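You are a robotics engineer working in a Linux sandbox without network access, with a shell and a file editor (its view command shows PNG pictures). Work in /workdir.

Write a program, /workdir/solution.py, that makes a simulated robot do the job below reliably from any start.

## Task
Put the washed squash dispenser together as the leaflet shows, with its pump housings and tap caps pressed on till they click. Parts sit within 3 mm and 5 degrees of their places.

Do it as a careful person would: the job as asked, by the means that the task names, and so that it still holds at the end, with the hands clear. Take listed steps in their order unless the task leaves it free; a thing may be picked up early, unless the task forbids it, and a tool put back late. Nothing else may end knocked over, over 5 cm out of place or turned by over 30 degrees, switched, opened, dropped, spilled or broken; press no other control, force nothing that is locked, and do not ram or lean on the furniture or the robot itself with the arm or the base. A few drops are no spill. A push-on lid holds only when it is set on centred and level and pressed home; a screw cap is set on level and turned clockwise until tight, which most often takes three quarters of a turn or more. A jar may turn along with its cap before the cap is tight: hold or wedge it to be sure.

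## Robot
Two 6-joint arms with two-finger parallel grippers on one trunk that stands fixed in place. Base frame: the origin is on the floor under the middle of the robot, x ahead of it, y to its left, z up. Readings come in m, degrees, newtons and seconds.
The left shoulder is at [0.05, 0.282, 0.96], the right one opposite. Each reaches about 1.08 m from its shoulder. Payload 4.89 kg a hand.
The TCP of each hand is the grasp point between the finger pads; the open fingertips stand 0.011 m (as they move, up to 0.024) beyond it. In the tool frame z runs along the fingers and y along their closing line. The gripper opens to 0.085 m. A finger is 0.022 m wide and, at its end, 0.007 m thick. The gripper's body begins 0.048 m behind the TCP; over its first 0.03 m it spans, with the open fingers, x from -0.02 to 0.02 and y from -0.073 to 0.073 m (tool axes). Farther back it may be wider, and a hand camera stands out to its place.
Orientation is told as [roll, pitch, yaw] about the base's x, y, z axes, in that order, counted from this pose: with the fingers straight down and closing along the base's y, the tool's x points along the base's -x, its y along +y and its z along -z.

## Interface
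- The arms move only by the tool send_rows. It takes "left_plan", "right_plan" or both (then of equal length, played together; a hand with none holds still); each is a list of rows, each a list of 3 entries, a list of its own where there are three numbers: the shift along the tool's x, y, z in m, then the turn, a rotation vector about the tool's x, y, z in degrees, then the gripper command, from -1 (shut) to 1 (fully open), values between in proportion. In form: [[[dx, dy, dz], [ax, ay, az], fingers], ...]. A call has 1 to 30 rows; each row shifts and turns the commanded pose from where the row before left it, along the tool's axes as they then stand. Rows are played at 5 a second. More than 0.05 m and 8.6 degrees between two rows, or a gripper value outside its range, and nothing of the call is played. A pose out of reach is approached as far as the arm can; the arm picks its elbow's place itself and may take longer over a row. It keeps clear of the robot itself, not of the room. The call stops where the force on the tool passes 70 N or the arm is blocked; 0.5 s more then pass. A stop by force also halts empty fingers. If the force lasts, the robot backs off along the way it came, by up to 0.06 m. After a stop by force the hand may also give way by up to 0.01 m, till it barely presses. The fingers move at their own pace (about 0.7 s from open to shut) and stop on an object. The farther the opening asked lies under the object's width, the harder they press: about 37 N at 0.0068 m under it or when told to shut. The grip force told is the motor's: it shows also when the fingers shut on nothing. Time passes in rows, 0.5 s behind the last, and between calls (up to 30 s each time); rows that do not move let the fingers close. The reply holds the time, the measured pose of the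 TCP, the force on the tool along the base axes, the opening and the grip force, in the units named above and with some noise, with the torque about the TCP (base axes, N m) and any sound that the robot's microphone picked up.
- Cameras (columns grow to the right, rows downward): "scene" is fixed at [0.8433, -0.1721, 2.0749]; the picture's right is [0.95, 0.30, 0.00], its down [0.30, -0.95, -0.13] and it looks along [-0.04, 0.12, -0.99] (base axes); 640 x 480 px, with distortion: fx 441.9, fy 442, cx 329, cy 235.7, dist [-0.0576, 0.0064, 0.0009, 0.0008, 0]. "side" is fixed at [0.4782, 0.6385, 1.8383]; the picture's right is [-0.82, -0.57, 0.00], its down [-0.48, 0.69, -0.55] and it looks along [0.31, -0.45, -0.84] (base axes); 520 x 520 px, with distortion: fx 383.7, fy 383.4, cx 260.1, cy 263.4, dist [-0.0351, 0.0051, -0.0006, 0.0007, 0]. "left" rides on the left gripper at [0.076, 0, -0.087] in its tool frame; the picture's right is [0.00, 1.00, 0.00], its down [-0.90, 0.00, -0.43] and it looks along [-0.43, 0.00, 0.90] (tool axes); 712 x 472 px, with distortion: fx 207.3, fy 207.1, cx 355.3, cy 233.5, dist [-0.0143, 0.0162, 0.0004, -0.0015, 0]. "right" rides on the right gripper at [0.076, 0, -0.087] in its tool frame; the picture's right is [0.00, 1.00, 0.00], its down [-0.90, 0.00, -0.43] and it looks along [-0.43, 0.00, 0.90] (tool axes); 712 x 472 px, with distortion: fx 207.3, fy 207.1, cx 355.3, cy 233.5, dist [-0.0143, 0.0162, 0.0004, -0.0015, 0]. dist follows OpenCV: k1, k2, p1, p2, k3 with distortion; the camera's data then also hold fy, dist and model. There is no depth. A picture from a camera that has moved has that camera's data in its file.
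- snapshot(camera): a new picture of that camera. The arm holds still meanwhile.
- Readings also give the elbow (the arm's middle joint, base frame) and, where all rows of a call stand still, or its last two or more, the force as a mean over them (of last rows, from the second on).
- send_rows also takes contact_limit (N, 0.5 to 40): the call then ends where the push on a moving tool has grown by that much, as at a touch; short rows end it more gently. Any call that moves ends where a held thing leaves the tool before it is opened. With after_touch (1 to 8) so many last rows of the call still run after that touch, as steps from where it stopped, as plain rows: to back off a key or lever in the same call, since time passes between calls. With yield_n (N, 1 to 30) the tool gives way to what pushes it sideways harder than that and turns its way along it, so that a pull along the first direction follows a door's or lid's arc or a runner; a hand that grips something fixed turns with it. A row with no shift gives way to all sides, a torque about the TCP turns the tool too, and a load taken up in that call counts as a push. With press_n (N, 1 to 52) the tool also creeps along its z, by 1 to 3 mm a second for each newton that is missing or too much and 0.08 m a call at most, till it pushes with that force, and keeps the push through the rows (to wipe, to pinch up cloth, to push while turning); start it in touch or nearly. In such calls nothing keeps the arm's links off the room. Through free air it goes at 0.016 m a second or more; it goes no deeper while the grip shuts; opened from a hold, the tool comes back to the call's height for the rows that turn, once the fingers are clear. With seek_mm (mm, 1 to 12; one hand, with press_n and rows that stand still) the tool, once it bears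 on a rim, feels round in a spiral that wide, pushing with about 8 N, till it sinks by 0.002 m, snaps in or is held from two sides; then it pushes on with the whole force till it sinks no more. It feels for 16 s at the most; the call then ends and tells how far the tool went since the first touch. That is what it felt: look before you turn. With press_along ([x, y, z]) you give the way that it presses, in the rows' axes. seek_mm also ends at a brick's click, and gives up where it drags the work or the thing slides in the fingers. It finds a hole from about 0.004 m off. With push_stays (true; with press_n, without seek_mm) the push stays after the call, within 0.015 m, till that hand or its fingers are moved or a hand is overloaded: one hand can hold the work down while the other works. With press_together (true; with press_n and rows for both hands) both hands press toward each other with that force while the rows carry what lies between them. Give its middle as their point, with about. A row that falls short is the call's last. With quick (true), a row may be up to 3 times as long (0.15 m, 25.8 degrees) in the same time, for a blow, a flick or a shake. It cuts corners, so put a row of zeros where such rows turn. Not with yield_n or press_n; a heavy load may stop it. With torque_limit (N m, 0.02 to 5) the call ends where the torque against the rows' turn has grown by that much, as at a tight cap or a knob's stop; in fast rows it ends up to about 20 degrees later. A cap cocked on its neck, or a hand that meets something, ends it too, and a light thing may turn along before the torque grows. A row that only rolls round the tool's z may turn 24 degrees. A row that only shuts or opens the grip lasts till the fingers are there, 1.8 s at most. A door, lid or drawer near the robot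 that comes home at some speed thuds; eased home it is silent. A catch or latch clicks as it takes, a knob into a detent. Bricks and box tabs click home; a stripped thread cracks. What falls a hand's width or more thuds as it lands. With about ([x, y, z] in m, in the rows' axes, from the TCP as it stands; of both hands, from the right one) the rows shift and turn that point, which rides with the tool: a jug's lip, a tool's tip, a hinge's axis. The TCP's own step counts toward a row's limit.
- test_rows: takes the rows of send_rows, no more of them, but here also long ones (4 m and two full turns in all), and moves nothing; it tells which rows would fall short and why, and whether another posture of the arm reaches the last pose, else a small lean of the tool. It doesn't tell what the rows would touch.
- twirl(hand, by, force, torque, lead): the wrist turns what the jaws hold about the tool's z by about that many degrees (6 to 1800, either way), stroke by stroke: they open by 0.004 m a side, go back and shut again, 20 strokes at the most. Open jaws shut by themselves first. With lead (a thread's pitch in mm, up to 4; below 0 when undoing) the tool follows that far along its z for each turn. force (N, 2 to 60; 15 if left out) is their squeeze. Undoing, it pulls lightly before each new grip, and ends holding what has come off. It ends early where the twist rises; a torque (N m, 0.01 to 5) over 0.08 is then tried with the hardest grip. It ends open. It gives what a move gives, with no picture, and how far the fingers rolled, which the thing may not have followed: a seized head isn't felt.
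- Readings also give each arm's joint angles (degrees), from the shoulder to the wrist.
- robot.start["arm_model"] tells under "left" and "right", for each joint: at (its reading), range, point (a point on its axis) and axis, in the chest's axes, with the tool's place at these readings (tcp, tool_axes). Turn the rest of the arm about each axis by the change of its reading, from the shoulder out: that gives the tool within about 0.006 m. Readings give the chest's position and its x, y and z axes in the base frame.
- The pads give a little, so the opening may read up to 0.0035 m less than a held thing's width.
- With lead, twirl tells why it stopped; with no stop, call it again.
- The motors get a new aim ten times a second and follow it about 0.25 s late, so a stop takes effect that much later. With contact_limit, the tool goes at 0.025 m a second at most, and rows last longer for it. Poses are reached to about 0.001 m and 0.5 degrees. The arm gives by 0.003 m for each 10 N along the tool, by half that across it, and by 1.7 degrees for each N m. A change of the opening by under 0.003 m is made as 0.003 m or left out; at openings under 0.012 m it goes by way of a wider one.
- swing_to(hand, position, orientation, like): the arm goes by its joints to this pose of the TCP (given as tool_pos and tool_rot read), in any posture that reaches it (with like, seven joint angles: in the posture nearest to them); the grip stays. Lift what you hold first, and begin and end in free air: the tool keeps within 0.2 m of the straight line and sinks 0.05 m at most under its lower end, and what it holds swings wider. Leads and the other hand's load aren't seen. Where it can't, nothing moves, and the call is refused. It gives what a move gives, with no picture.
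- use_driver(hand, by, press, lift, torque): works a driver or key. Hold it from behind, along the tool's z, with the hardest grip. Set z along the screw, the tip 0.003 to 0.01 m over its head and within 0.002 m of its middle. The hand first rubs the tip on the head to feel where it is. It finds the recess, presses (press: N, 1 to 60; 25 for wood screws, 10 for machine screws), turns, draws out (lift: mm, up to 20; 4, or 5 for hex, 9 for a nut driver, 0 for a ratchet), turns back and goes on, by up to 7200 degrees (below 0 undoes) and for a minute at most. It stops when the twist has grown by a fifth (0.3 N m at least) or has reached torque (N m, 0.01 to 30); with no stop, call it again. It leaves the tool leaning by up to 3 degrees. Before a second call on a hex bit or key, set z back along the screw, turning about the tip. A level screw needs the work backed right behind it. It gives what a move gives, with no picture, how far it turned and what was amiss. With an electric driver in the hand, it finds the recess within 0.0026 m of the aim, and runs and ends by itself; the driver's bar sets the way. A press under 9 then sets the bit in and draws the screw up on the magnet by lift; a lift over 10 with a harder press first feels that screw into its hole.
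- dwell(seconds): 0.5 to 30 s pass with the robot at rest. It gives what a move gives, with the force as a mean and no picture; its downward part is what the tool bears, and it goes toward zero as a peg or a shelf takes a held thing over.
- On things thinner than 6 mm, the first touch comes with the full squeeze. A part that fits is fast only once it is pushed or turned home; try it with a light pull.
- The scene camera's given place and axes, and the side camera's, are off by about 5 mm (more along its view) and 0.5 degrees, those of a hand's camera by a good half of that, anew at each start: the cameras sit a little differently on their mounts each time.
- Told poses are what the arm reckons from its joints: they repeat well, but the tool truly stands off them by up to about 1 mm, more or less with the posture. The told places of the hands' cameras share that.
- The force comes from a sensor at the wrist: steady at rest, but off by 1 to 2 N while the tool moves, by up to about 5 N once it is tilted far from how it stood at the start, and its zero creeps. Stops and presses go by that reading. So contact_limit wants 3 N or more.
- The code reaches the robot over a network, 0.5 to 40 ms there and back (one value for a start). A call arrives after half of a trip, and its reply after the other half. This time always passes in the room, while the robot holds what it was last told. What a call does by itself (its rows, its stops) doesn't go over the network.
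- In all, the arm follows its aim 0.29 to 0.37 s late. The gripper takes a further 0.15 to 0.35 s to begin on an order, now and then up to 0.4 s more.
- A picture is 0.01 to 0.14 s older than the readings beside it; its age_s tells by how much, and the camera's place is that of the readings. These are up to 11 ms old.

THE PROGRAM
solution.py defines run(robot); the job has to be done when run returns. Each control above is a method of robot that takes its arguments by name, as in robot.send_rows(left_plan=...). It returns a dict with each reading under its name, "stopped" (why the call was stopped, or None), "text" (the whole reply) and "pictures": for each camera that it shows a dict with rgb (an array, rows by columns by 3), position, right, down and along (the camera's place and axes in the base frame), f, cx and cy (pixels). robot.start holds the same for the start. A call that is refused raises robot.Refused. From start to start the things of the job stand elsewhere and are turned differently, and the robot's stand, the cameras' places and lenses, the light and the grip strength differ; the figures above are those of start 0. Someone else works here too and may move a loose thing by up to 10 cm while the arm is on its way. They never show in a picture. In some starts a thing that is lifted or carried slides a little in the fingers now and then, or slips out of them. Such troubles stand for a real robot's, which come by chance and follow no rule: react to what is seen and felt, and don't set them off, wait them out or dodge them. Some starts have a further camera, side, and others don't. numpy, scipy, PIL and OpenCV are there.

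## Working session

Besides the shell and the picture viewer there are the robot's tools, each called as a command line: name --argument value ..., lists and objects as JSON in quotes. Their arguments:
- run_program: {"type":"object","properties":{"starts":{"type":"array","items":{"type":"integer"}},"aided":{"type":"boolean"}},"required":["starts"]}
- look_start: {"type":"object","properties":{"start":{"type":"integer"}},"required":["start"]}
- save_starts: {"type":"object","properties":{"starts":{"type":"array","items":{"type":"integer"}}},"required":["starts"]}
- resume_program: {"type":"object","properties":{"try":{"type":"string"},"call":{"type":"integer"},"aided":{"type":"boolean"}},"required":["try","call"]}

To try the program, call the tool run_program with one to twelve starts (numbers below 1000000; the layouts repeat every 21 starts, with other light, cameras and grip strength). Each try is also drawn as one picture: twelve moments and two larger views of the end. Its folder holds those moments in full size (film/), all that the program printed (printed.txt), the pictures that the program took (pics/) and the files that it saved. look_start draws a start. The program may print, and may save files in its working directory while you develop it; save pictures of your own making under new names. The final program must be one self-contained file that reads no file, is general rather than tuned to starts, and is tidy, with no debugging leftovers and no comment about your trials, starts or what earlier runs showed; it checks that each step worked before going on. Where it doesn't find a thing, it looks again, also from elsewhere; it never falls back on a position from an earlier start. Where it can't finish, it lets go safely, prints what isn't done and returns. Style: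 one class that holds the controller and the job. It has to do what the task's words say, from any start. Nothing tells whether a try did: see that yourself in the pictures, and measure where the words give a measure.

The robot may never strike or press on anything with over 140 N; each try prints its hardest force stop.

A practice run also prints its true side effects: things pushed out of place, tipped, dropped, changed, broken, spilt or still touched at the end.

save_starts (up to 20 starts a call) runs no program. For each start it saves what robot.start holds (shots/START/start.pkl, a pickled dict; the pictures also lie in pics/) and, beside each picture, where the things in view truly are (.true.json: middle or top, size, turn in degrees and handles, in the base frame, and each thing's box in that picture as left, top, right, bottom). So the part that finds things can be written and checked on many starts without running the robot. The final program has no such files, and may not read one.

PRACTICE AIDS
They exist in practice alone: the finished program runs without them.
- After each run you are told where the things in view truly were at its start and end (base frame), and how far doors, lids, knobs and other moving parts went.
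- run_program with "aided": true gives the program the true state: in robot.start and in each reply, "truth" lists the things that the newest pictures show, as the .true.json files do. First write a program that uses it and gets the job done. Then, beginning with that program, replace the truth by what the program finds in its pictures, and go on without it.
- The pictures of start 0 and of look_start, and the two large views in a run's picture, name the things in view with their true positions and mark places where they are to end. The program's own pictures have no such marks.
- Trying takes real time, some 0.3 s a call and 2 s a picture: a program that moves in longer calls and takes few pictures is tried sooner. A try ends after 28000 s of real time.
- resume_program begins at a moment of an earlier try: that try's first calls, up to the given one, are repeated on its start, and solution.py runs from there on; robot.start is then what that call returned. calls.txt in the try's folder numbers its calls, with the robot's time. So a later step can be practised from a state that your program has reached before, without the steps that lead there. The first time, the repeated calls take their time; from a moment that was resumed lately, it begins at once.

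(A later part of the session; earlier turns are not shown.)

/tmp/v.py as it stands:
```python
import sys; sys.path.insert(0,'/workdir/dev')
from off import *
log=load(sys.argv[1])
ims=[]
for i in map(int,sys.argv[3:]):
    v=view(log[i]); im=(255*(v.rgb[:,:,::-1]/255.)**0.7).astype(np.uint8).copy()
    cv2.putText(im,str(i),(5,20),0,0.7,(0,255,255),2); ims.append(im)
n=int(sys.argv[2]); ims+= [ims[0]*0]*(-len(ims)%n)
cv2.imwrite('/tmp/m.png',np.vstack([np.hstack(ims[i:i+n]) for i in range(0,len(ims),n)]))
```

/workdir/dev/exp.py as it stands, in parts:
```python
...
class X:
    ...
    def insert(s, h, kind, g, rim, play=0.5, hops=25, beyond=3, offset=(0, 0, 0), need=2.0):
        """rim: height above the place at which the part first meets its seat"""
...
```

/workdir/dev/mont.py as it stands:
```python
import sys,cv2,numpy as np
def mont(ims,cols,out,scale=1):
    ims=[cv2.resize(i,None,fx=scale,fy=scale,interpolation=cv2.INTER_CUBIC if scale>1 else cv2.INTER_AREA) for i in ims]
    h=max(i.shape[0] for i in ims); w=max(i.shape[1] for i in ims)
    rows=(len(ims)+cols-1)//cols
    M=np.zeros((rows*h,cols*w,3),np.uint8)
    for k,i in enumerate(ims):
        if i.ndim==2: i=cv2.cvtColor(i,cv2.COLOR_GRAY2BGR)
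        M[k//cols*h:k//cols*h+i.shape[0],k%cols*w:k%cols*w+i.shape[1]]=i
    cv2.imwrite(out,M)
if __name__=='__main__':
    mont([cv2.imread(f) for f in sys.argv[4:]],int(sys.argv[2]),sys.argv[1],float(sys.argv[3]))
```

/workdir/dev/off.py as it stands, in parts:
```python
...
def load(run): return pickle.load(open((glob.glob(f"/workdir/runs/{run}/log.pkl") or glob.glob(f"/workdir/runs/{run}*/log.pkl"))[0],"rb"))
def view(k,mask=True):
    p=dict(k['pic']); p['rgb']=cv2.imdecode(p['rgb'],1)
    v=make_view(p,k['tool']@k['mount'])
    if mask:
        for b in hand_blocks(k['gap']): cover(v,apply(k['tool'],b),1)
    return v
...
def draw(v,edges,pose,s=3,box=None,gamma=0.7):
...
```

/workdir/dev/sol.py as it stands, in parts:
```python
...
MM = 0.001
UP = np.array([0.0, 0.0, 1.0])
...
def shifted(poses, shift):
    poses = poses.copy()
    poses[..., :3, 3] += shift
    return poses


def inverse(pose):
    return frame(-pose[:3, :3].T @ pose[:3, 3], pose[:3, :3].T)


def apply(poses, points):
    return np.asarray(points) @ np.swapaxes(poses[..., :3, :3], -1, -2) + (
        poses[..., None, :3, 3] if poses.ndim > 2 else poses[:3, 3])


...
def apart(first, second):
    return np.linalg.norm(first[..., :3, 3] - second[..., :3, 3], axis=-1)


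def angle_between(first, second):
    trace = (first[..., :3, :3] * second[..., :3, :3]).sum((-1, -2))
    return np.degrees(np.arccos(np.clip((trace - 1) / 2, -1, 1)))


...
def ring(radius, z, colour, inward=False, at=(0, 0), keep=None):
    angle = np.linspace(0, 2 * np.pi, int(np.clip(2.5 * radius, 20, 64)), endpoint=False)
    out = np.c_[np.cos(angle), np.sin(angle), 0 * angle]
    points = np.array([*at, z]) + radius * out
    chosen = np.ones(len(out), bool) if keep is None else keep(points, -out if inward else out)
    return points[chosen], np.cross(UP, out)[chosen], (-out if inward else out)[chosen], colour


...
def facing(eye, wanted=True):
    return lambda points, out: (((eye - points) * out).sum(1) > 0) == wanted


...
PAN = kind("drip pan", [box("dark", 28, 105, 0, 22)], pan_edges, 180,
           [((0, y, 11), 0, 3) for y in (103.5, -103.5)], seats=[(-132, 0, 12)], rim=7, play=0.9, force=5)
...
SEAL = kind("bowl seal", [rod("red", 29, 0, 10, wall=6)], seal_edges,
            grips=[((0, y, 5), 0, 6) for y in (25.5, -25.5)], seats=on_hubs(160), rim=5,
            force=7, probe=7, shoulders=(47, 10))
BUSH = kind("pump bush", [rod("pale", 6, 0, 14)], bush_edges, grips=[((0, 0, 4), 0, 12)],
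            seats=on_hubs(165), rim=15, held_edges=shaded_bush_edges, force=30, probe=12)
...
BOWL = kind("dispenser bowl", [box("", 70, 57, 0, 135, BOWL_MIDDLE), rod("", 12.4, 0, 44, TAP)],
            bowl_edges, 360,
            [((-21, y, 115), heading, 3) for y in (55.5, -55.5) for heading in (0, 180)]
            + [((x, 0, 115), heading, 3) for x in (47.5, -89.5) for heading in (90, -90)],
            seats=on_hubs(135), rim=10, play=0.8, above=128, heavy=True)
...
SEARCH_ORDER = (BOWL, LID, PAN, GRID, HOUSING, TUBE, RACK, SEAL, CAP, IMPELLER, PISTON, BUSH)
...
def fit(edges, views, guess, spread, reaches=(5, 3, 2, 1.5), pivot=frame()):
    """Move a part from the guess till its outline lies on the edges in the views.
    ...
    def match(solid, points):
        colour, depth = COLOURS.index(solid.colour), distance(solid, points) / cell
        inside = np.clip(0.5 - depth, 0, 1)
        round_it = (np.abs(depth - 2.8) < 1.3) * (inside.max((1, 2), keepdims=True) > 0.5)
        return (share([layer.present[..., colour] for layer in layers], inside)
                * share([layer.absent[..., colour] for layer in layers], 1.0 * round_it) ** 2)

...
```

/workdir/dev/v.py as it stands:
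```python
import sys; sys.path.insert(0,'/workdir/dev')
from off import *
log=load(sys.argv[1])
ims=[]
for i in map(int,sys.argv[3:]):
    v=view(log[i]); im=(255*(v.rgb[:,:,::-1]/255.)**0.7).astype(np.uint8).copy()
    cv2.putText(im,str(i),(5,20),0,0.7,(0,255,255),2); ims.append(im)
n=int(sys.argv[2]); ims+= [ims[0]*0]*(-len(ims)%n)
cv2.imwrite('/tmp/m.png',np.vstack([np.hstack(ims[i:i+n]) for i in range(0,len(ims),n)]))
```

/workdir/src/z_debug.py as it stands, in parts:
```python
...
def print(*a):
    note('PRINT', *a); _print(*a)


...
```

```bash
cd /workdir && cat > dev/inhand.py <<'E'
import sys,re,glob
import numpy as np
for f in sorted(glob.glob(f'/workdir/runs/{sys.argv[1]}/notes.txt')):
    name=''
    L=open(f).read().split('\n')
    for n,l in enumerate(L):
        if l.startswith('=='): name=' '.join(l.split()[3:5])
        m=re.match(r'   look (\d+) truth-est \[(.*?)\] tilt (\d+) yaw (\S+)',l)
        if m:
            d=np.array(m[2].split(),float)
            if np.linalg.norm(d)>float(sys.argv[2]) or int(m[3])>2 or abs(float(m[4]))>2: print(f.split('/')[-2],name,l.strip(),'|',L[n+1].strip()[16:])
E
python3 dev/inhand.py '024*' 2.4 | cut -c1-170 | head -50
```

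```text
024_start10 drip pan look 10 truth-est [-0.  0. -3.] tilt 1 yaw -0 |  0.60/37 d [-2.9 -0. -0.3] [-0.1 0. -0. ]
024_start10 drip pan look 11 truth-est [ 3.  0. -4.] tilt 1 yaw -0 |  0.58/36 d [-0. 0. 0.2] [ 0.1 -0. 0. ]
024_start10 bowl seal look 21 truth-est [-5. -3. -0.] tilt 0 yaw 0 |  1.00/51 d [-5.5 0.4 -0.2] [0.2 0.2 0. ]
024_start10 bowl seal look 27 truth-est [-4. -5.  0.] tilt 0 yaw 0 |  1.00/51 d [-5.6 0.3 -0.3] [0.2 0.2 0. ]
024_start10 bowl seal look 38 truth-est [-0.  2. -4.] tilt 2 yaw 0 |  0.86/50 d [-1.6 -1.3 -0.2] [-0.1 -0. 0. ]
024_start10 bowl seal look 39 truth-est [ 1.  1. -3.] tilt 2 yaw 0 |  0.85/50 d [ 0.1 -0.1 -0.2] [-0.1 -0.1 0. ]
024_start10 impeller right look 62 truth-est [-1. -1. -2.] tilt 0 yaw 0 |  0.62/20 d [ 0.2 0. -0.1] [ 0. -0. -0.]
024_start11 bowl seal look 21 truth-est [-3. -1.  1.] tilt 1 yaw 0 |  1.00/56 d [-2.5 0.6 -0. ] [-0. 0.1 0. ]
024_start12 drip pan look 10 truth-est [-1. -1.  2.] tilt 0 yaw -0 |  0.42/29 d [-0.9 -0. -0.3] [-0.1 -0.1 -1. ]
024_start12 spray tube look 78 truth-est [-2.  1.  1.] tilt 0 yaw 0 |  1.00/21 d [-0. -0. 0.] [-0.1 -0. 0. ]
024_start12 dispenser bowl look 83 truth-est [-2.  0. -2.] tilt 1 yaw -1 |  0.83/152 d [-2.4 -0.7 -2. ] [ 0.2 1.1 -0.6]
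024_start12 dispenser bowl look 89 truth-est [ 1.  1. -2.] tilt 1 yaw 0 |  0.81/144 d [ 1. -0.3 -0.5] [ 0.1 -0.5 0.6]
024_start12 dispenser bowl look 91 truth-est [ 2.  1. -1.] tilt 0 yaw -0 |  0.61/113 d [-2. -0.9 -1.7] [-0.1 0.9 -0.2]
024_start12 dispenser bowl look 92 truth-est [-2.  1. -1.] tilt 0 yaw 0 |  0.82/150 d [-0.3 0.8 -0.4] [ 0.3 0.1 -0. ]
024_start12 tap cap look 109 truth-est [-58. 458. -50.] tilt 0 yaw 0 |  0.98/49 d [0.2 0. 0.2] [-0.1 0.1 -0. ]
024_start12 tap cap look 110 truth-est [ -24.  259. -207.] tilt 0 yaw 0 |  0.86/43 d [-0. 0. 0.2] [-0. 0.1 -0. ]
024_start12 tap cap look 111 truth-est [ -35.  200. -208.] tilt 0 yaw 0 |  0.84/42 d [-0. -0. 0.1] [0. 0. 0.]
024_start13 drip pan look 9 truth-est [ 2. -1. -1.] tilt 0 yaw 0 |  0.87/65 d [-0.6 0. -0.5] [ 0.2 0. -0. ]
024_start16 bowl seal look 31 truth-est [-1. -1.  2.] tilt 0 yaw 0 |  0.95/58 d [ 0. -0.1 0. ] [0. 0.1 0. ]
024_start16 bowl seal look 35 truth-est [-4. -4.  1.] tilt 0 yaw 0 |  1.00/53 d [-4.3 0. -0.1] [0.1 0.2 0. ]
024_start16 pump housing look 73 truth-est [-1.  1.  2.] tilt 1 yaw 0 |  0.95/62 d [ 0.2 -0. 0. ] [-0. -0.3 0. ]
024_start16 dispenser bowl look 97 truth-est [ 2.  1. -1.] tilt 1 yaw 0 |  0.75/130 d [-2.5 1. -1.6] [0.3 1.2 0.4]
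024_start17 bowl seal look 44 truth-est [-2. -3.  1.] tilt 1 yaw 0 |  1.00/55 d [-2.8 0.1 0.2] [-0.1 0.2 -0. ]
024_start18 drip pan look 11 truth-est [2. 1. 1.] tilt 0 yaw -0 |  0.45/32 d [ 0. 0. -0.2] [ 0.1 -0.2 0.2]
024_start18 drip pan look 12 truth-est [2. 1. 1.] tilt 0 yaw -1 |  0.59/41 d [ 0. 0. -0.2] [ 0.1 -0.2 0.1]
024_start6 drip grid look 16 truth-est [-1.  1. -2.] tilt 0 yaw 0 |  0.75/51 d [0. 0. 0.2] [ 0. -0. 0.]
024_start6 drip grid look 17 truth-est [-1.  1. -2.] tilt 1 yaw -0 |  0.88/60 d [-0. 0. -0.] [0. 0. 0.1]
024_start6 bowl seal look 27 truth-est [-1.  3.  0.] tilt 2 yaw 0 |  0.92/55 d [-1.4 1. 0.2] [ 0.1 -0. -0. ]
024_start6 tap cap look 107 truth-est [-23. 912. -50.] tilt 0 yaw 0 |  0.94/47 d [0.7 0. 0.1] [-0.1 0.1 -0. ]
024_start6 tap cap look 108 truth-est [  10.  492. -209.] tilt 0 yaw 0 |  0.86/43 d [0. 0. 0.1] [-0.1 -0.1 0. ]
024_start6 tap cap look 109 truth-est [  -2.  432. -208.] tilt 0 yaw 0 |  0.88/44 d [-0. -0. 0.1] [-0. 0. -0.]
024_start6 bowl lid look 119 truth-est [-1.  2. -1.] tilt 0 yaw -0 |  1.00/49 d [ 0.1 -0.2 0.2] [ 0.1 -0.2 0. ]
024_start6 bowl lid look 121 truth-est [ 1.  2. -1.] tilt 0 yaw 0 |  0.98/48 d [ 0. -0.1 0.1] [ 0. -0.1 0. ]
024_start7 bowl seal look 53 truth-est [-1. -5.  0.] tilt 1 yaw 0 |  0.94/51 d [-4.5 0.3 -0.3] [ 0.1 -0.2 -0. ]
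024_start8 dispenser bowl look 83 truth-est [-2.  1. -1.] tilt 1 yaw -0 |  0.87/142 d [-1.6 -0.1 -1.2] [ 0.2 0.8 -0.2]
024_start8 bowl lid look 125 truth-est [2. 1. 1.] tilt 0 yaw 0 |  0.80/63 d [-0. -4.1 0.6] [-0.9 0.2 -0.3]
024_start9 drip grid look 16 truth-est [-2. -1. -1.] tilt 0 yaw 0 |  0.93/63 d [-0.2 0. 0.1] [ 0.1 0.1 -0.1]
024_start9 drip grid look 18 truth-est [-2. -0. -6.] tilt 4 yaw 0 |  0.52/35 d [-1. -0. -0.1] [-0. -0.1 -0.1]
024_start9 drip grid look 19 truth-est [-2. -0. -7.] tilt 4 yaw -0 |  0.51/34 d [-1. -0. -0.1] [-0. -0. -0.2]
024_start9 drip grid look 29 truth-est [-2. -2. -0.] tilt 0 yaw -0 |  0.94/62 d [-0.8 -0. 0.3] [-0.1 -0. 0.1]
024_start9 bowl seal look 41 truth-est [-2. -2.  1.] tilt 2 yaw 0 |  0.95/54 d [-1.9 -0.8 0.3] [-0.2 0.3 -0. ]
024_start9 pump housing look 71 truth-est [ -9. 677. -50.] tilt 0 yaw 0 |  0.80/52 d [ 0. -0. 0.2] [-0. 0.8 -0. ]
024_start9 dispenser bowl look 115 truth-est [-3.  1. -2.] tilt 1 yaw -0 |  0.85/134 d [-1.7 0.1 -1.5] [ 0.2 0.8 -0.2]
```

```bash
cd /workdir && f=runs/024_start9/notes.txt; awk '/== .*drip grid/{p=1} /== .*bowl seal/{p=0} p' $f | grep -v "  find" | cut -c1-150 | head -44; echo ...; grep -n -B42 "PRINT.*housing doesn" $f | cut -d- -f2- | grep -v "press feel" | cut -c1-140 | head -30; grep -A22 "PRINT.*housing doesn" $f | tail -14 | cut -c1-150
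```

```text
== #43 t=97 drip grid left cost 3.0 lean 32 w14 from [632.2 306.9 787. ] roll 7 to [760.7  -0.  806.7] roll 158  0.0s
   look 14 
   fit approach 1.00/84 d [ 0.3 0.7 -0.2] [ 0. 0. -0.]
== #46 t=105 drip grid left cost 2.5 lean 32 w14 from [631.9 306.3 786.8] roll 7 to [760.7  -0.  806.7] roll 158  0.0s
   grip 14.0 40.3N
   look 15 truth-est [ 0.  0. -1.] tilt 0 yaw -1
   fit measure_load 0.96/65 d [-0.1 -0. -0.5] [-0. 0.2 0.1]
   look 16 truth-est [-2. -1. -1.] tilt 0 yaw 0
   fit measure_load 0.93/63 d [-0.2 0. 0.1] [ 0.1 0.1 -0.1]
   look 17 truth-est [-1. -0. -0.] tilt 0 yaw -0
   fit measure_load 0.94/64 d [-0.1 -0. 0. ] [-0. 0.1 -0. ]
   fit line_up 1.00/36 d [-0. -0.4 0.5] [-0. -0. -0.1]
   lower #61 touch [ 0.1 -0.2 21.1] F [-0.2 -0.3 -1.6]
   press feel_in False 2 steps [ 0.1 -0.3 21. ] F [0.1 0.  3.7]
   lower #67 touch [ 0.2  1.1 20.6] F [ 0.  -0.3 -0.3]
   press feel_in False 2 steps [-0.4  0.6 20.2] F [0.5 0.1 4.7]
   lower #73 touch [ 1.1 -0.4 20.1] F [-0.6  0.  -0.5]
   press feel_in True 3 steps [ 0.7  0.5 14.8] F [ 0.7  0.  -0.2]
   press press_home False 7 steps [ 0.1 -0.4  5.6] F [-2.1  0.5  6.9]
   look 18 truth-est [-2. -0. -6.] tilt 4 yaw 0
   fit measure_load 0.52/35 d [-1. -0. -0.1] [-0. -0.1 -0.1]
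   look 19 truth-est [-2. -0. -7.] tilt 4 yaw -0
   fit measure_load 0.51/34 d [-1. -0. -0.1] [-0. -0. -0.2]
   fit line_up 1.00/37 d [-0. 0.5 0. ] [-0. -0. 0.1]
   lower #95 touch [-0.4  0.1 20.6] F [ 0.2 -0.3  0.7]
   press feel_in False 1 steps [-0.4  0.1 20.6] F [ 0.8 -0.4  3.6]
   lower #100 touch [1.2 0.3 6. ] F [ 0.6 -0.1  1.5]
   press press_home False 2 steps [0.8 0.3 5.5] F [-0.9  0.5  6.9]
PRINT trying again: the drip grid doesn't go in
   lower #108 touch [-0.7  1.   6.9] F [ 0.3 -0.2  0.3]
== #128 t=232 drip grid left cost 3.1 lean 40 w14 from [885.4 552.6 785.9] roll 138 to [759.5  -0.4 806.4] roll 159  0.0s
   look 28 
   fit approach 1.00/78 d [0.3 0.6 0.3] [ 0. -0. 0.]
== #131 t=250 drip grid left cost 2.5 lean 40 w14 from [885.1 553.2 786.2] roll 138 to [759.5  -0.4 806.4] roll 159  0.0s
   grip 14.0 39.9N
   look 29 truth-est [-2. -2. -0.] tilt 0 yaw -0
   fit measure_load 0.94/62 d [-0.8 -0. 0.3] [-0.1 -0. 0.1]
   look 30 truth-est [-1. -1. -1.] tilt 0 yaw 0
   fit measure_load 0.98/65 d [ 0. -0. 0.] [-0. -0. -0.]
   look 31 truth-est [-1.  0. -1.] tilt 0 yaw 0
   fit measure_load 0.98/65 d [ 0. -0. 0.] [-0. -0. -0.]
   fit line_up 0.73/38 d [-0. -0.3 0.3] [-0. -0. -0.3]
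   lower #144 touch [ 0.3 -0.4  0. ] F [ 0.3 -0.2  1.4]
   look 32 
...
   lower #628 touch [-0.2  0.5  5. ] F [-2.   2.5  0.6]
   lower #634 touch [0.  0.4 5.8] F [-2.3  2.9 -0.3]
   lower #641 touch [-0.3  0.4  4.8] F [-1.7  1.8  0.1]
   lower #647 touch [-0.1  0.2  5.5] F [-2.5  1.9 -0.1]
   lower #653 touch [-0.3  0.3  5.4] F [-3.3  2.  -1. ]
   lower #659 touch [-0.1  0.4  5.3] F [-1.9  1.5 -0.1]
   look 80 
   fit measure_load 0.69/45 d [ 0.6 -0. -0.3] [0. 1.2 0. ]
   look 81 
   fit measure_load 0.77/50 d [-0.3 -0. -0.1] [-0. 0.8 -0. ]
   fit line_up 0.72/257 d [0. 0.6 0.4] [-0. -0. 0.]
   lower #675 touch [-0.4 -0.   3.6] F [ 0.1 -0.2  1. ]
   lower #680 touch [-0.2 -0.4  3.6] F [0.4 0.5 1.3]
   lower #684 touch [ 0.3 -0.   3.3] F [-3.2 -1.   1.8]
   lower #689 touch [-0.1 -0.   3.4] F [-0.6 -0.3  0.8]
   lower #694 touch [ 0.2 -0.3  5. ] F [-2.7 -0.9 -0.3]
   lower #700 touch [ 0.1 -0.1  4.6] F [-2.8 -0.6  0. ]
   lower #707 touch [-0.  -0.1  4.7] F [-2.8 -1.1  0.2]
   lower #713 touch [ 0.4 -0.   5. ] F [-2.6 -1.6  0.1]
   lower #719 touch [ 0.2 -0.   4.8] F [-2.3 -0.7 -0.1]
   lower #724 touch [ 0.2 -0.1  5. ] F [-3.1 -0.8  0. ]
   lower #730 touch [-0.   0.1  4.5] F [-3.3 -0.4 -0.3]
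   lower #736 touch [-0.1 -0.2  3.3] F [-0.7 -0.1  1.3]
293:PRINT trying again: the pump housing doesn't go in
== #764 t=1156 pump housing left cost 1.6 lean 40 w52 from [750.5 288.3 770.5] roll -112 to [899.8  69.7 935. ] roll -108  0.1s
   look 90 
   fit approach 0.91/86 d [ 0.3 -0.1 0. ] [ 0. -0. -0.]
== #767 t=1170 pump housing left cost 1.0 lean 40 w52 from [750.5 288.  770.5] roll -112 to [899.8  69.7 935. ] roll -108  0.1s
   grip 50.8 39.7N
   look 91 truth-est [-1.  0.  1.] tilt 0 yaw 0
   fit measure_load 0.94/60 d [ 0.3 -0. -0.5] [-0. 0. -0.]
   look 92 
   fit measure_load 0.95/61 d [0.6 0. 0.2] [-0. -0.8 0. ]
   look 93 
   fit measure_load 0.84/54 d [ 0.2 -0. -0. ] [ 0. -0.4 -0. ]
   fit line_up 0.72/256 d [ 0.3 0.6 -0.2] [-0. -0. 0.]
   lower #780 touch [-0.2 -0.9  1.7] F [ 0.3 -0.6 -0.4]
   TEXT #787 ['heard: snap']
```

```bash
cd /workdir && f=runs/024_start9/notes.txt; grep -B78 "PRINT.*housing doesn" $f | head -42 | cut -c1-140; python3 dev/v.py 024_start9 2 77 78 79 80; grep -h "lower\|press" runs/024_start{6,7,10,13}/notes.txt | head -0; for s in 6 7 10 13; do echo "- $s";  awk '/== .*drip pan/{p=1} /== .*bowl seal/{p=0} p' runs/024_start$s/notes.txt | grep "lower\|press\|line_up" | cut -c1-100; done
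```

```text
   fit measure_load 0.80/52 d [ 0. -0. 0.2] [-0. 0.8 -0. ]
   look 72 
   fit measure_load 0.86/56 d [0.5 0. 0.2] [-0. -0.2 0. ]
   look 73 
   fit measure_load 0.91/59 d [0.1 0. 0.1] [-0. -0.1 0. ]
   fit line_up 0.86/195 d [ 0.1 -0.3 0.1] [ 0. 0. -0.]
   lower #556 touch [-0.3 -0.5  3. ] F [ 0.2 -0.8 -0.5]
   press feel_in True 1 steps [-0.2 -0.2  1.9] F [ 0.1 -1.  -0.1]
   TEXT #564 ['heard: snap']
   press press_home True 7 steps [-0.7 -0.4 -0.1] F [-0.9  0.2 17.1]
   look 74 
   look 75  |0.92 [-0.8 -0.4 -1. ] [-0.2 0.5 -0. ] |0.92 [-0.9 -0.4 -0.7] [-0.2 0.5 -0. ] |0.91 [-0.9 -0.5 -0.5] [-0.4 0.4 -0. ]
   placed pump housing True truth-est [-166.  355. -160.] tilt 0 yaw 0
== #571 t=882 pump housing left cost 1.5 lean 40 w52 from [733.1 298.5 770.9] roll -110 to [899.8  70.  934.7] roll -109  0.1s
   look 76 
   fit approach 0.94/89 d [-0.3 -0.4 -0.2] [ 0. -0. 0.]
== #574 t=893 pump housing left cost 1.0 lean 40 w52 from [732.6 298.6 770.8] roll -110 to [899.8  70.  934.7] roll -109  0.1s
   grip 50.8 39.6N
   look 77 truth-est [-0. -1.  0.] tilt 0 yaw 0
   fit measure_load 0.95/62 d [ 0.6 -0. -0.8] [-0.1 -0.1 0. ]
   look 78 
   fit measure_load 0.73/47 d [-0.4 -0. -0.2] [ 0. -0.5 -0. ]
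   look 79 
   fit measure_load 0.72/46 d [ 0.1 0. -0. ] [ 0. -0.2 -0. ]
   fit line_up 0.73/260 d [ 0.1 0.2 -0. ] [-0. -0. -0.3]
   lower #590 touch [-0.6  0.9  5.5] F [ 0.   0.5 -0.3]
   press feel_in False 2 steps [-0.4  1.   4.1] F [-0.9  0.7  3.4]
   lower #596 touch [-0.2  0.7  6. ] F [-1.7  1.8 -0.2]
   press feel_in False 3 steps [-0.9  0.7  4. ] F [-0.1  0.4  5.1]
   lower #603 touch [-0.2  0.4  5.6] F [-2.2  2.4  0.3]
   press feel_in False 3 steps [-0.6  1.   4. ] F [-0.5  0.6  5.4]
   lower #610 touch [0.  0.7 5.8] F [-2.1  1.8  0. ]
   press feel_in False 2 steps [-0.7  1.1  4. ] F [-0.2  0.4  3.5]
   lower #616 touch [-0.3  0.3  5.7] F [-2.2  2.4 -0.6]
   press feel_in False 2 steps [-0.5  0.9  4.2] F [-0.5  0.7  3.1]
   lower #622 touch [-0.3  0.5  5.7] F [-2.1  1.7 -0.3]
   press feel_in False 2 steps [-0.5  0.6  4.2] F [-0.6  0.6  3.2]
   lower #628 touch [-0.2  0.5  5. ] F [-2.   2.5  0.6]
   press feel_in False 2 steps [-0.8  0.9  4. ] F [-0.2  0.6  4.5]
   lower #634 touch [0.  0.4 5.8] F [-2.3  2.9 -0.3]
   press feel_in False 3 steps [-0.8  0.7  3.9] F [0.4 0.8 5. ]
   lower #641 touch [-0.3  0.4  4.8] F [-1.7  1.8  0.1]
- 6
   fit line_up 1.00/20 d [ 0. -0.7 0.4] [0. 0. 0.1]
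   lower #39 touch [-0.3  0.9 -0.7] F [1.1 0.  0.7]
   fit line_up 0.95/35 d [-0. 0.7 0.6] [-0. 0. 0.4]
   lower #66 touch [-0.5 -0.  18.7] F [ 0.4 -0.9  1.8]
   press feel_in False 1 steps [-0.6 -0.  18.6] F [ 0.3 -0.7  4.3]
   lower #71 touch [ 0.8 -0.   0.7] F [-0.2 -0.7  1.5]
- 7
   fit line_up 1.00/25 d [0.2 0.4 0.1] [ 0. 0. -0.1]
   lower #37 free [-0.5 -0.3 -1.4] F [0.3 0.5 2.6]
   fit line_up 1.00/43 d [-0. -0.4 -0.5] [ 0. -0. -0.1]
   lower #64 touch [ 0.1  0.2 18.1] F [-0.3 -0.2  1.4]
   press feel_in False 1 steps [ 0.   0.2 18. ] F [-0.1 -0.2  3.6]
   lower #68 touch [-0.6 -1.   0.7] F [0.8 0.4 2.1]
- 10
   fit line_up 1.00/25 d [ 0. -1.2 -0.3] [-0. -0. 0.1]
   lower #39 touch [ 0.5 -0.2  8.5] F [ 0.3 -0.1  1.3]
   press feel_in False 1 steps [ 0.3 -0.3  8.3] F [-0.6  0.   4.6]
   lower #44 touch [0.2 1.1 8.3] F [0.4 0.6 0.7]
   press feel_in False 1 steps [0.1 1.  8.1] F [0.1 0.3 4. ]
   lower #48 touch [-1.5 -0.5  7.3] F [-0.9  0.2  0.8]
   press feel_in True 2 steps [-2.   0.4  3.2] F [-2.6  0.1 -0.8]
   press press_home False 3 steps [-2.1  0.4  2. ] F [-0.1  0.6  7.4]
   fit line_up 1.00/40 d [0. 0.2 0.4] [-0. 0. -0.]
   lower #80 touch [-0.  -0.4 17.6] F [ 0.3  0.2 -0.3]
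   press feel_in True 2 steps [ 0.1 -0.3 14.1] F [ 0.7 -0.3  0.2]
   press press_home True 8 steps [ 1.2 -0.1  0.4] F [ 0.5 -0.3  1.4]
- 13
   fit line_up 0.96/26 d [-0.8 -0.2 0.3] [-0. 0. -0.1]
   lower #40 touch [ 0.4 -0.  -0.9] F [0.1 0.6 1.8]
   fit line_up 1.00/41 d [ 0. -0.7 -0.2] [ 0. -0. 0.1]
   lower #65 touch [ 0.2 -0.1 17.8] F [ 0.3 -0.2  1.2]
   press feel_in False 1 steps [ 0.2 -0.1 17.8] F [-0.3  0.3  4.6]
   lower #69 touch [-0.7  0.4 18.1] F [-0.1  0.   1.4]
   press feel_in False 1 steps [-0.7  0.4 18.1] F [0.2 0.1 3.3]
   lower #74 touch [-0.5 -0.9 17.9] F [0.  0.4 1.8]
   press feel_in False 1 steps [-0.6 -0.9 17.9] F [-0.1  0.2  4.2]
   lower #78 touch [ 1.   0.6 -0. ] F [ 0.1 -0.2  1.8]
```

View /tmp/m.png

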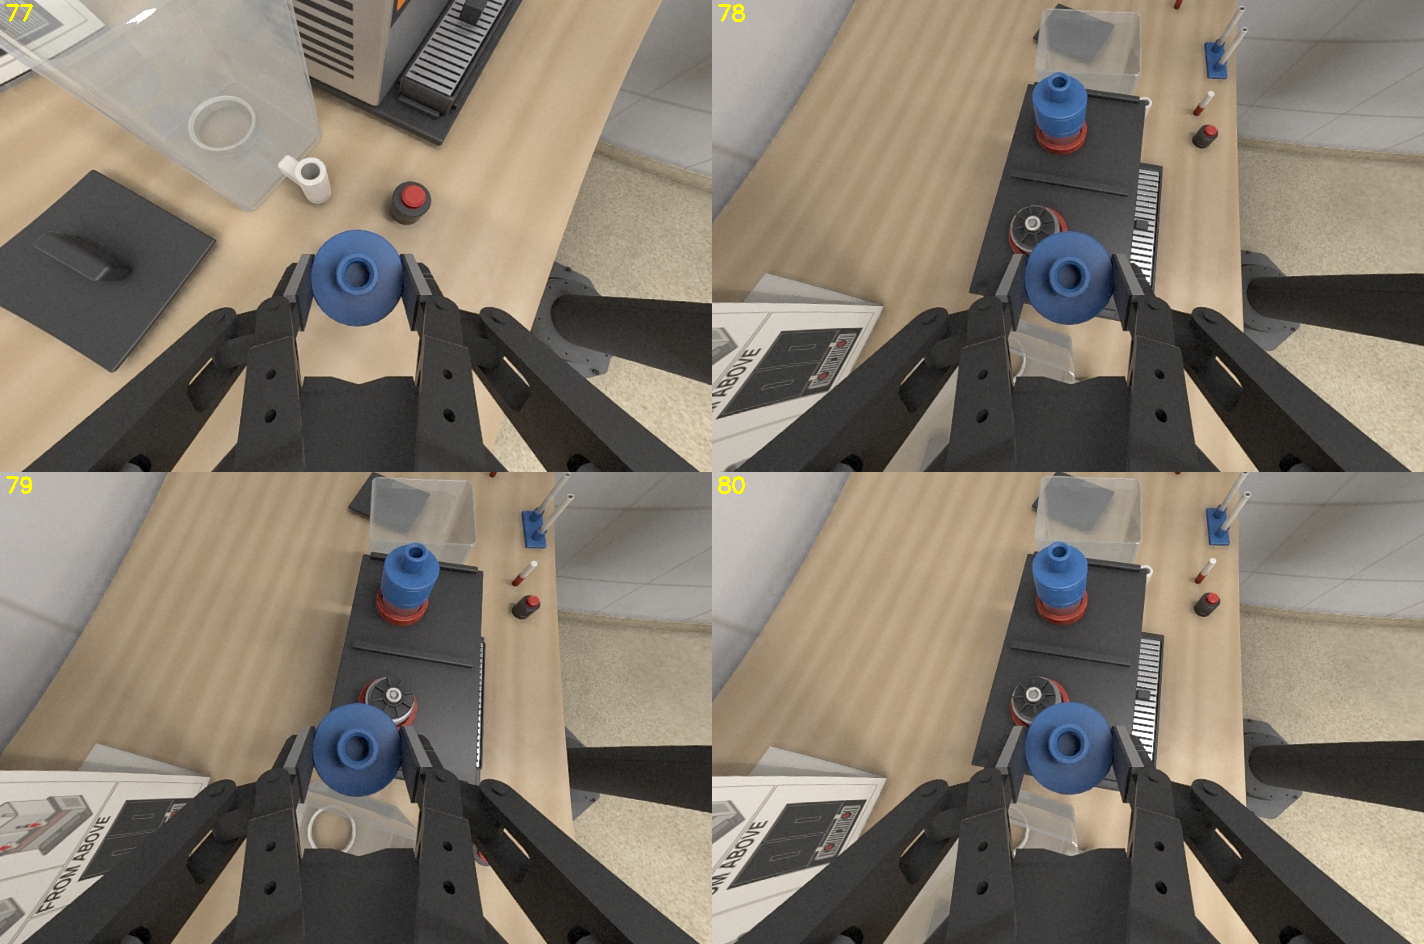

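```bash
cd /workdir && cat >> dev/off.py <<'E'
KINDS={s.name:s for s in SEARCH_ORDER}
def logs(pattern):
    for d in sorted(glob.glob(f'/workdir/runs/{pattern}/log.pkl')): yield d.split('/')[-2],pickle.load(open(d,'rb'))
def sit_views(pattern):
    for run,log in logs(pattern):
        last=None
        for i,k in enumerate(log):
            if k['load']: last=k
            if 'sits' in k['tag'] and i+1<len(log) and 'sits' in log[i+1]['tag'] and not k.get('done'):
                log[i+1]['done']=1; name=last['load'][0]; mid=(k['tool'][:3,3]+log[i+1]['tool'][:3,3])/2
                pose=min([p for n,p,s in k['parts'] if s and n==name],key=lambda p:np.hypot(*(p-last['tool']@last['load'][1])[:2,3]))
                t=[t for t in k['truth'] or [] if t['name']==name]
                t=min(t,key=lambda t:np.hypot(*(t['centre'][:2]-pose[:2,3]))) if t else None
                if t and np.hypot(*(t['centre'][:2]-pose[:2,3]))>0.06: t=None
                yield run,i,KINDS[name],pose,[view(k),view(log[i+1])],t
def sheet(ims,n,size=300):
    out=[]
    for im in ims:
        s=size/max(im.shape[:2]); im=cv2.resize(im,None,fx=s,fy=s,interpolation=cv2.INTER_AREA); c=np.zeros((size,size,3),np.uint8); c[:im.shape[0],:im.shape[1]]=im[:size,:size]; out.append(c)
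    out+=[out[0]*0]*(-len(out)%n)
    cv2.imwrite('/tmp/m.png',np.vstack([np.hstack(out[i:i+n]) for i in range(0,len(out),n)]))
E
cat > /tmp/a.py <<'E'
import sys; sys.path.insert(0,'/workdir/dev')
from off import *
ims=[];n={}
for run,i,sort,pose,views,t in sit_views('024_start[7]'):
    if sort is SEAL and n.setdefault(1,[]).append(1) or sort is SEAL and len(n[1])in(1,3): ims+=[draw(v,sort.edges,pose,4) for v in views]
for run,i,sort,pose,views,t in sit_views('024_start1[1]'):
    if sort is BUSH and len(ims)<6: ims+=[draw(v,sort.edges,pose,8) for v in views]
for run,i,sort,pose,views,t in sit_views('024_start9'):
    if sort is PAN: ims+=[draw(v,sort.edges,pose,2) for v in views]; print(t)
sheet(ims,4,380)
E
python3 /tmp/a.py;  awk '/== .*drip pan/{p=1} /== .*drip grid/{p=0} p' runs/024_start9/notes.txt | cut -c1-180 | tail -12
```

```text
{'name': 'drip pan', 'centre': [0.768, 0.0, 0.763], 'size': [0.21, 0.056, 0.022], 'yaw': -90.0, 'tilt': 0, 'foot_top_z': [0.752, 0.774]}
   grip 2.7 35.0N
   look 9 truth-est [-1.  0. -1.] tilt 1 yaw -0
   fit measure_load 0.93/55 d [ 0.2 -0.1 -0.9] [-0.5 0.2 -0.4]
   look 10 truth-est [-1. -0.  0.] tilt 0 yaw -0
   fit measure_load 0.47/28 d [-1. -0.1 -0.8] [-0.3 0. -1. ]
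   look 11 truth-est [-1.  0. -0.] tilt 0 yaw -0
   fit measure_load 0.44/26 d [-0.8 -0. -0.5] [-0.1 -0.1 -1.1]
   fit line_up 1.00/21 d [ 0. -0.1 0.3] [0. 0. 0.]
   lower #36 free [ 0.5 -0.1 -0.9] F [-0.5  0.   3.4]
   look 12 
   look 13  |0.91 [-0.7 2.2 -2.7] [ 0. 0.3 -0.2] |0.92 [-0.9 2.4 -1.6] [ 0.9 -0.2 -0.1] |0.73 [-1.8 -0.6 12.3] [-0.3 -0.1 -0.1]
   placed drip pan True truth-est [-0.  0. -0.] tilt 0 yaw 0
```

View /tmp/m.png

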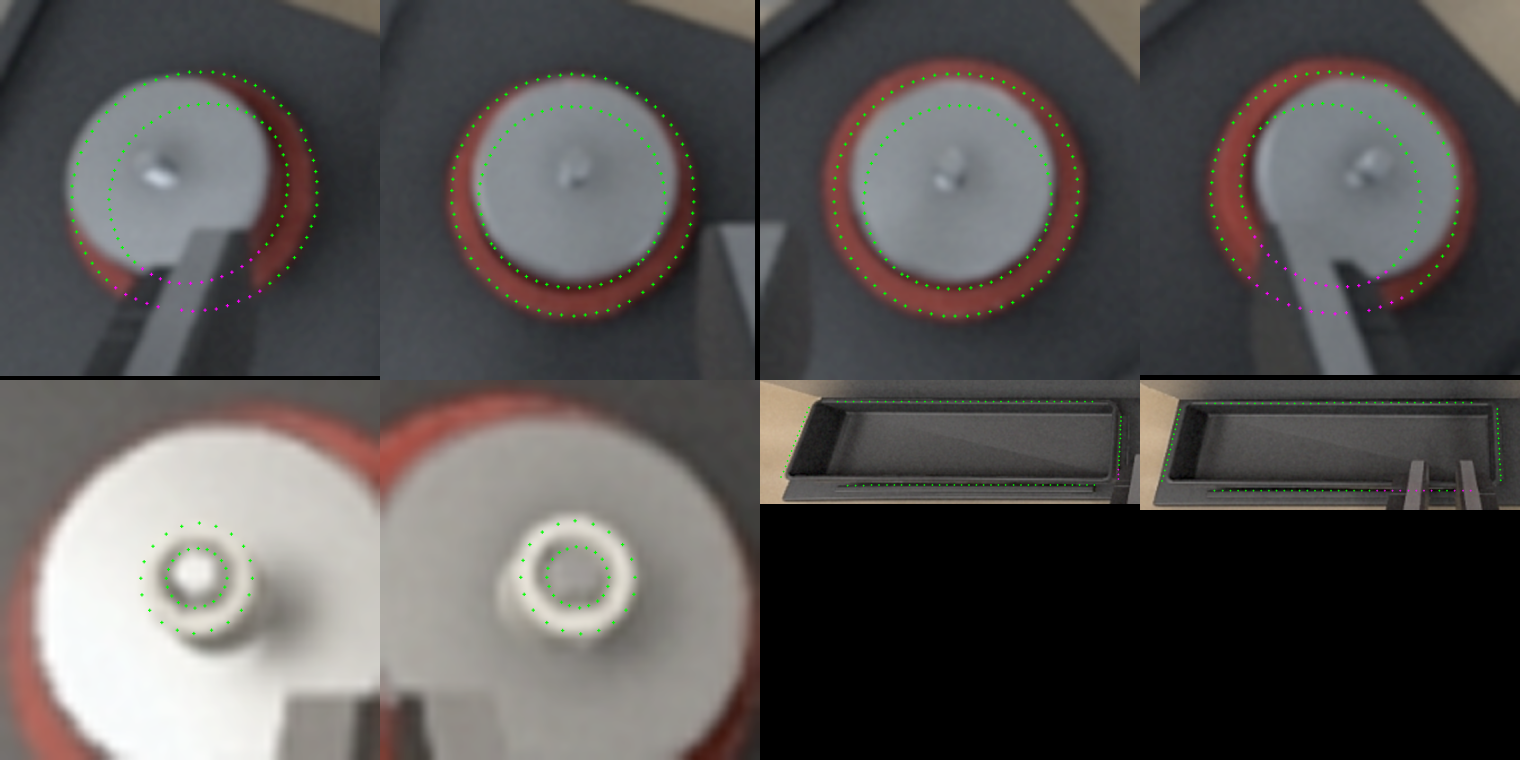

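```bash
cd /workdir && cat > /tmp/a.py <<'E'
import sys; sys.path.insert(0,'/workdir/dev')
from off import *
def seated_seal_edges(eye):
    def beside_hub(points, out):
        return np.hypot(*(points + (eye - points) * (30 - points[:, 2:]) / (eye[2] - points[:, 2:]))[:, :2].T) > 24
    return [ring(29, 9.3, "red", keep=lambda p,o: beside_hub(p,o)&facing(eye,False)(p,o)), ring(29, 0.5, "red", keep=lambda p,o: beside_hub(p,o)&facing(eye)(p,o))]
def seated_bush(eye): return [ring(5.95, 14, "any"), ring(3.8, 14, "white", True)]
def seated_bush2(eye): return [ring(3.9, 14, "white", True)]
rows={}
for run,i,sort,pose,views,t in sit_views('024*'):
    for name,edges in [(sort.name,sort.edges)]+[('seal2',seated_seal_edges)]*(sort is SEAL)+[('bush2',seated_bush),('bush3',seated_bush2)]*(sort is BUSH):
        fs=[fit(edges,views,shifted(pose,h*UP),[2,2,3,1.5,1.5,1 if sort.period else .01]) for h in (0,.007,.014)]
        b=max(fs,key=lambda f:f.score)
        rows.setdefault(name,[]).append(f"{fs[0].score*100:.0f}/{(fs[0].pose-pose)[2,3]/MM:.1f}"+(f"({b.score*100:.0f}/{(b.pose-pose)[2,3]/MM:.0f})" if abs((b.pose-fs[0].pose)[2,3])>.002 else '')+(f"[{(t['foot_top_z'][0]-pose[2,3])/MM:.0f}]" if t and abs(t['foot_top_z'][0]-pose[2,3])>0.0016 else ''))
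for n,r in rows.items(): print(n,' '.join(r))
E
python3 /tmp/a.py
```

```text
drip pan 91/-1.7 91/-2.9 89/-3.4 38/-3.4(82/3) 82/-4.1 43/-3.4 82/-2.2 83/-3.4 85/-2.4 88/-3.4 91/-2.7
drip grid 100/0.4 100/0.1 96/0.9 100/0.3 99/0.8 98/0.5 100/0.4 96/1.6 96/1.0 98/0.9 100/-0.2
bowl seal 55/1.0 55/1.5 55/2.2 58/2.8 56/2.4 55/2.9 49/3.2 48/3.1 56/10.1 57/10.6 47/3.0 52/3.2 50/2.4 54/2.2 55/2.1 58/1.9 44/2.2[-2] 47/3.3 48/2.5 46/3.7 50/3.4 59/11.2[10] 60/11.0[10] 52/2.4 49/3.4 49/3.0 51/2.6 51/1.6
seal2 97/0.1 100/0.7 100/1.5 100/2.2 100/1.3 95/1.8 97/2.4 99/2.0 67/6.8(79/10) 79/6.4(85/9) 95/2.2 99/2.1 97/1.8 97/1.2 99/1.2 99/0.4 94/1.7[-2] 100/2.0 88/1.0(96/3) 99/3.3 97/3.1 59/6.5(84/13)[10] 59/6.9(81/11)[10] 97/1.2 97/2.9 97/2.3 99/1.5 99/0.8
pump bush 54/-0.0 59/-0.5 56/0.0(64/12) 54/-0.1(65/12) 66/-0.2 74/0.8 49/0.2(62/4) 49/-0.7 85/-0.0 74/0.1 60/-0.4 69/-0.1 59/-0.1 69/0.9 90/0.6 76/0.5 72/0.9 66/0.0 56/-0.3 56/-0.1(59/2)
bush2 99/-0.2 100/-0.6 85/-0.8 86/-0.4 98/-0.2 100/0.3 98/0.5 95/-0.4 100/-1.0 94/-1.2 84/-1.1 81/-0.1 100/-0.2 88/-0.2 95/0.3 94/-0.3 99/0.4 94/-1.4 99/-0.2 91/-0.7
bush3 100/-0.2 100/-0.6 100/-0.6 100/-0.5 100/-0.4 100/-0.0 100/0.7 100/-0.1 100/-1.3 100/-1.2 100/-1.1 100/-0.1 100/-0.3 100/-0.9 95/-0.2 95/-0.7 100/0.1 100/-2.0 100/0.2 100/-0.9
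impeller 82/-0.5 97/0.7 86/-0.3 77/-0.4 89/-2.0 89/-1.4 94/-0.5 80/-1.0 80/-1.3 92/-1.7 90/-0.5 87/-0.3 77/-1.1 90/-0.9 84/-0.1 80/-0.2
pump housing 84/-1.7 88/-0.4 96/-1.0 93/-0.7 91/0.4 87/0.3 94/-0.3 96/-0.2 83/-1.0 81/0.0 97/-1.2 84/0.3[-2] 98/-0.0 92/0.0 92/-1.0 92/-0.8
spray tube 100/-1.2 96/-0.8 100/-0.9 94/-0.8 100/-1.5 98/-0.8 94/-1.0 93/-0.5 99/-0.7 99/-1.5 98/-1.1 100/-1.5 99/-1.0 99/-1.3
dispenser bowl 68/0.0 68/-0.9 69/-0.7 71/-1.4 69/0.5 70/-0.8 68/-1.3 51/-0.2 67/0.0 68/-0.0 69/-0.5 72/-1.1
tap piston 77/-1.8 75/-2.3 86/-2.8 83/-3.7 72/-1.0 78/-2.1 92/-3.1 84/-3.1 80/-1.8 70/-2.3 84/-2.4 83/-2.5
tap cap 82/-1.0 80/-1.3 80/-1.0 86/-1.3 75/-0.3 83/-1.2 80/-1.7 71/0.0[-2] 80/-1.2 78/-1.0 77/-1.4 81/-1.3
bowl lid 97/1.0 100/0.4 96/-0.5 98/0.6 99/0.6 96/-0.7 95/0.4 95/-0.7 97/-0.3 96/-0.0 97/1.0
```

```bash
cd /workdir && cat >> dev/off.py <<'E'
def hand_views(pattern):
    """run, index, kind, grasp, view, pose as gripped (first estimate), truth, number of the look since the grip"""
    for run,log in logs(pattern):
        n=0
        for i,k in enumerate(log):
            if not k['load']: continue
            name,held=k['load']; sort=KINDS[name]
            if 'take' in k['tag'].split('/'): n,held0=0,held
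            else: n+=1
            g=min(sort.grasps,key=lambda g:apart(g.tool,inverse(held0))+angle_between(g.tool,inverse(held0))/1000)
            pose=k['tool']@held0; mid=apply(pose,[-0.045*(sort is BOWL),0,0])
            t=[t for t in k['truth'] or [] if t['name']==name and np.linalg.norm(np.array(t['centre'])-mid)<0.08]
            yield run,i,sort,g,view(k),pose,(t[0] if t else None),n
E
cat > /tmp/b.py <<'E'
import sys; sys.path.insert(0,'/workdir/dev')
from off import *
rows={}
for run,i,sort,g,v,pose,t,n in hand_views('024*'):
    f=fit(sort.held_edges,[v],pose,[3,2 if sort is SEAL else .15,4,.5,1,1 if sort.period else .01],(7,5,3,2,1.5),g.pivot)
    tz=(t['foot_top_z'][0]-pose[2,3])/MM if t else np.nan
    dz=(f.pose-pose)[2,3]/MM
    rows.setdefault((sort.name,min(n,1)),[]).append((f.score,dz,tz))
    if tz<-2.4: print(run,i,sort.name,'truth %.1f fit %.1f score %.2f'%(tz,dz,f.score))
np.set_printoptions(precision=2)
for n,r in sorted(rows.items()):
    r=np.array(r); r=r[~(r[:,2]<-2.4)]; print(n,len(r),'score',np.percentile(r[:,0],[0,10,50]),'dz',np.percentile(r[:,1],[0,10,50,90,100]),'truth %.1f'%np.nanmean(r[:,2]) if np.isfinite(r[:,2]).any() else '')
E
python3 /tmp/b.py
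```

```text
024_start10 10 drip pan truth -4.1 fit -8.8 score 0.71
024_start10 11 drip pan truth -5.4 fit -8.6 score 0.61
024_start10 38 bowl seal truth -3.7 fit -2.4 score 0.98
024_start10 39 bowl seal truth -3.2 fit -2.4 score 1.00
024_start10 62 impeller truth -34.9 fit -1.0 score 0.61
024_start12 85 dispenser bowl truth -2.9 fit -2.5 score 0.81
024_start12 92 dispenser bowl truth -2.4 fit -2.4 score 0.83
024_start12 93 dispenser bowl truth -2.5 fit -2.3 score 0.85
024_start13 54 bowl seal truth -59.2 fit -0.1 score 0.97
024_start13 55 bowl seal truth -61.1 fit -0.5 score 0.81
024_start16 99 dispenser bowl truth -2.4 fit -2.4 score 0.78
024_start17 149 bowl lid truth -54.9 fit -0.5 score 0.54
024_start8 54 impeller truth -35.8 fit -0.8 score 0.65
024_start8 90 dispenser bowl truth -3.0 fit -2.3 score 0.82
024_start9 18 drip grid truth -6.5 fit -4.6 score 0.84
024_start9 19 drip grid truth -6.9 fit -4.6 score 0.88
024_start9 110 dispenser bowl truth -2.5 fit -1.6 score 0.88
('bowl lid', 0) 12 score [0.82 1.   1.  ] dz [-0.65 -0.3  -0.03  0.4   0.75] truth 0.7
('bowl lid', 1) 21 score [0.54 0.71 0.87] dz [-0.77 -0.52  0.03  0.44  0.5 ] truth 0.2
('bowl seal', 0) 23 score [0.97 1.   1.  ] dz [-2.2  -1.33 -0.7   0.94  2.1 ] truth 0.6
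('bowl seal', 1) 40 score [0.85 0.95 0.98] dz [-0.93 -0.25  0.38  1.77  3.08] truth 0.4
('dispenser bowl', 0) 14 score [0.59 0.65 0.83] dz [-2.91 -2.17 -1.63 -0.64 -0.14] truth -1.0
('dispenser bowl', 1) 18 score [0.74 0.75 0.83] dz [-2.49 -2.38 -1.66 -1.06 -0.26] truth -1.1
('drip grid', 0) 12 score [0.9  0.91 0.95] dz [-0.56 -0.49 -0.02  0.22  0.31] truth -0.4
('drip grid', 1) 24 score [0.75 0.86 0.91] dz [-0.39 -0.35  0.06  0.3   0.47] truth -0.6
('drip pan', 0) 12 score [0.85 0.87 0.93] dz [-1.57 -1.54 -1.12 -0.68 -0.61] truth -0.4
('drip pan', 1) 24 score [0.4  0.46 0.61] dz [-8.   -6.29 -3.31 -2.8  -2.58] truth -0.4
('impeller', 0) 16 score [0.97 0.97 1.  ] dz [-1.17 -0.87 -0.26  0.38  0.67] truth -0.0
('impeller', 1) 30 score [0.45 0.48 0.6 ] dz [-3.12 -1.79 -0.26  0.53  0.73] truth 0.1
('pump bush', 0) 19 score [0.23 0.73 0.9 ] dz [-1.35 -0.85 -0.12  0.26  0.31] truth 0.0
('pump bush', 1) 40 score [0.4  0.47 0.62] dz [-1.34 -0.64  0.26  1.23  1.58] truth 0.2
('pump housing', 0) 17 score [0.86 0.89 0.95] dz [-2.93 -2.56 -1.87 -1.19 -1.01] truth 0.4
('pump housing', 1) 36 score [0.68 0.71 0.83] dz [-4.86 -1.6   0.25  1.42  1.62] truth 0.3
('spray tube', 0) 16 score [0.74 0.79 0.88] dz [-0.61 -0.28  0.12  0.59  1.03] truth 0.4
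('spray tube', 1) 28 score [0.79 0.89 1.  ] dz [-0.33 -0.1   0.3   0.98  1.26] truth 0.5
('tap cap', 0) 12 score [0.83 0.85 0.99] dz [-0.25 -0.24  0.23  0.66  0.8 ] truth -0.3
('tap cap', 1) 24 score [0.71 0.8  0.86] dz [-0.33  0.16  0.87  1.22  1.31] truth -0.2
('tap piston', 0) 12 score [0.   0.12 0.42] dz [-0.22 -0.21 -0.02  0.02  0.1 ] truth 0.2
('tap piston', 1) 24 score [0.   0.22 0.6 ] dz [-1.26 -0.48  0.06  0.73  1.42] truth 0.3
```

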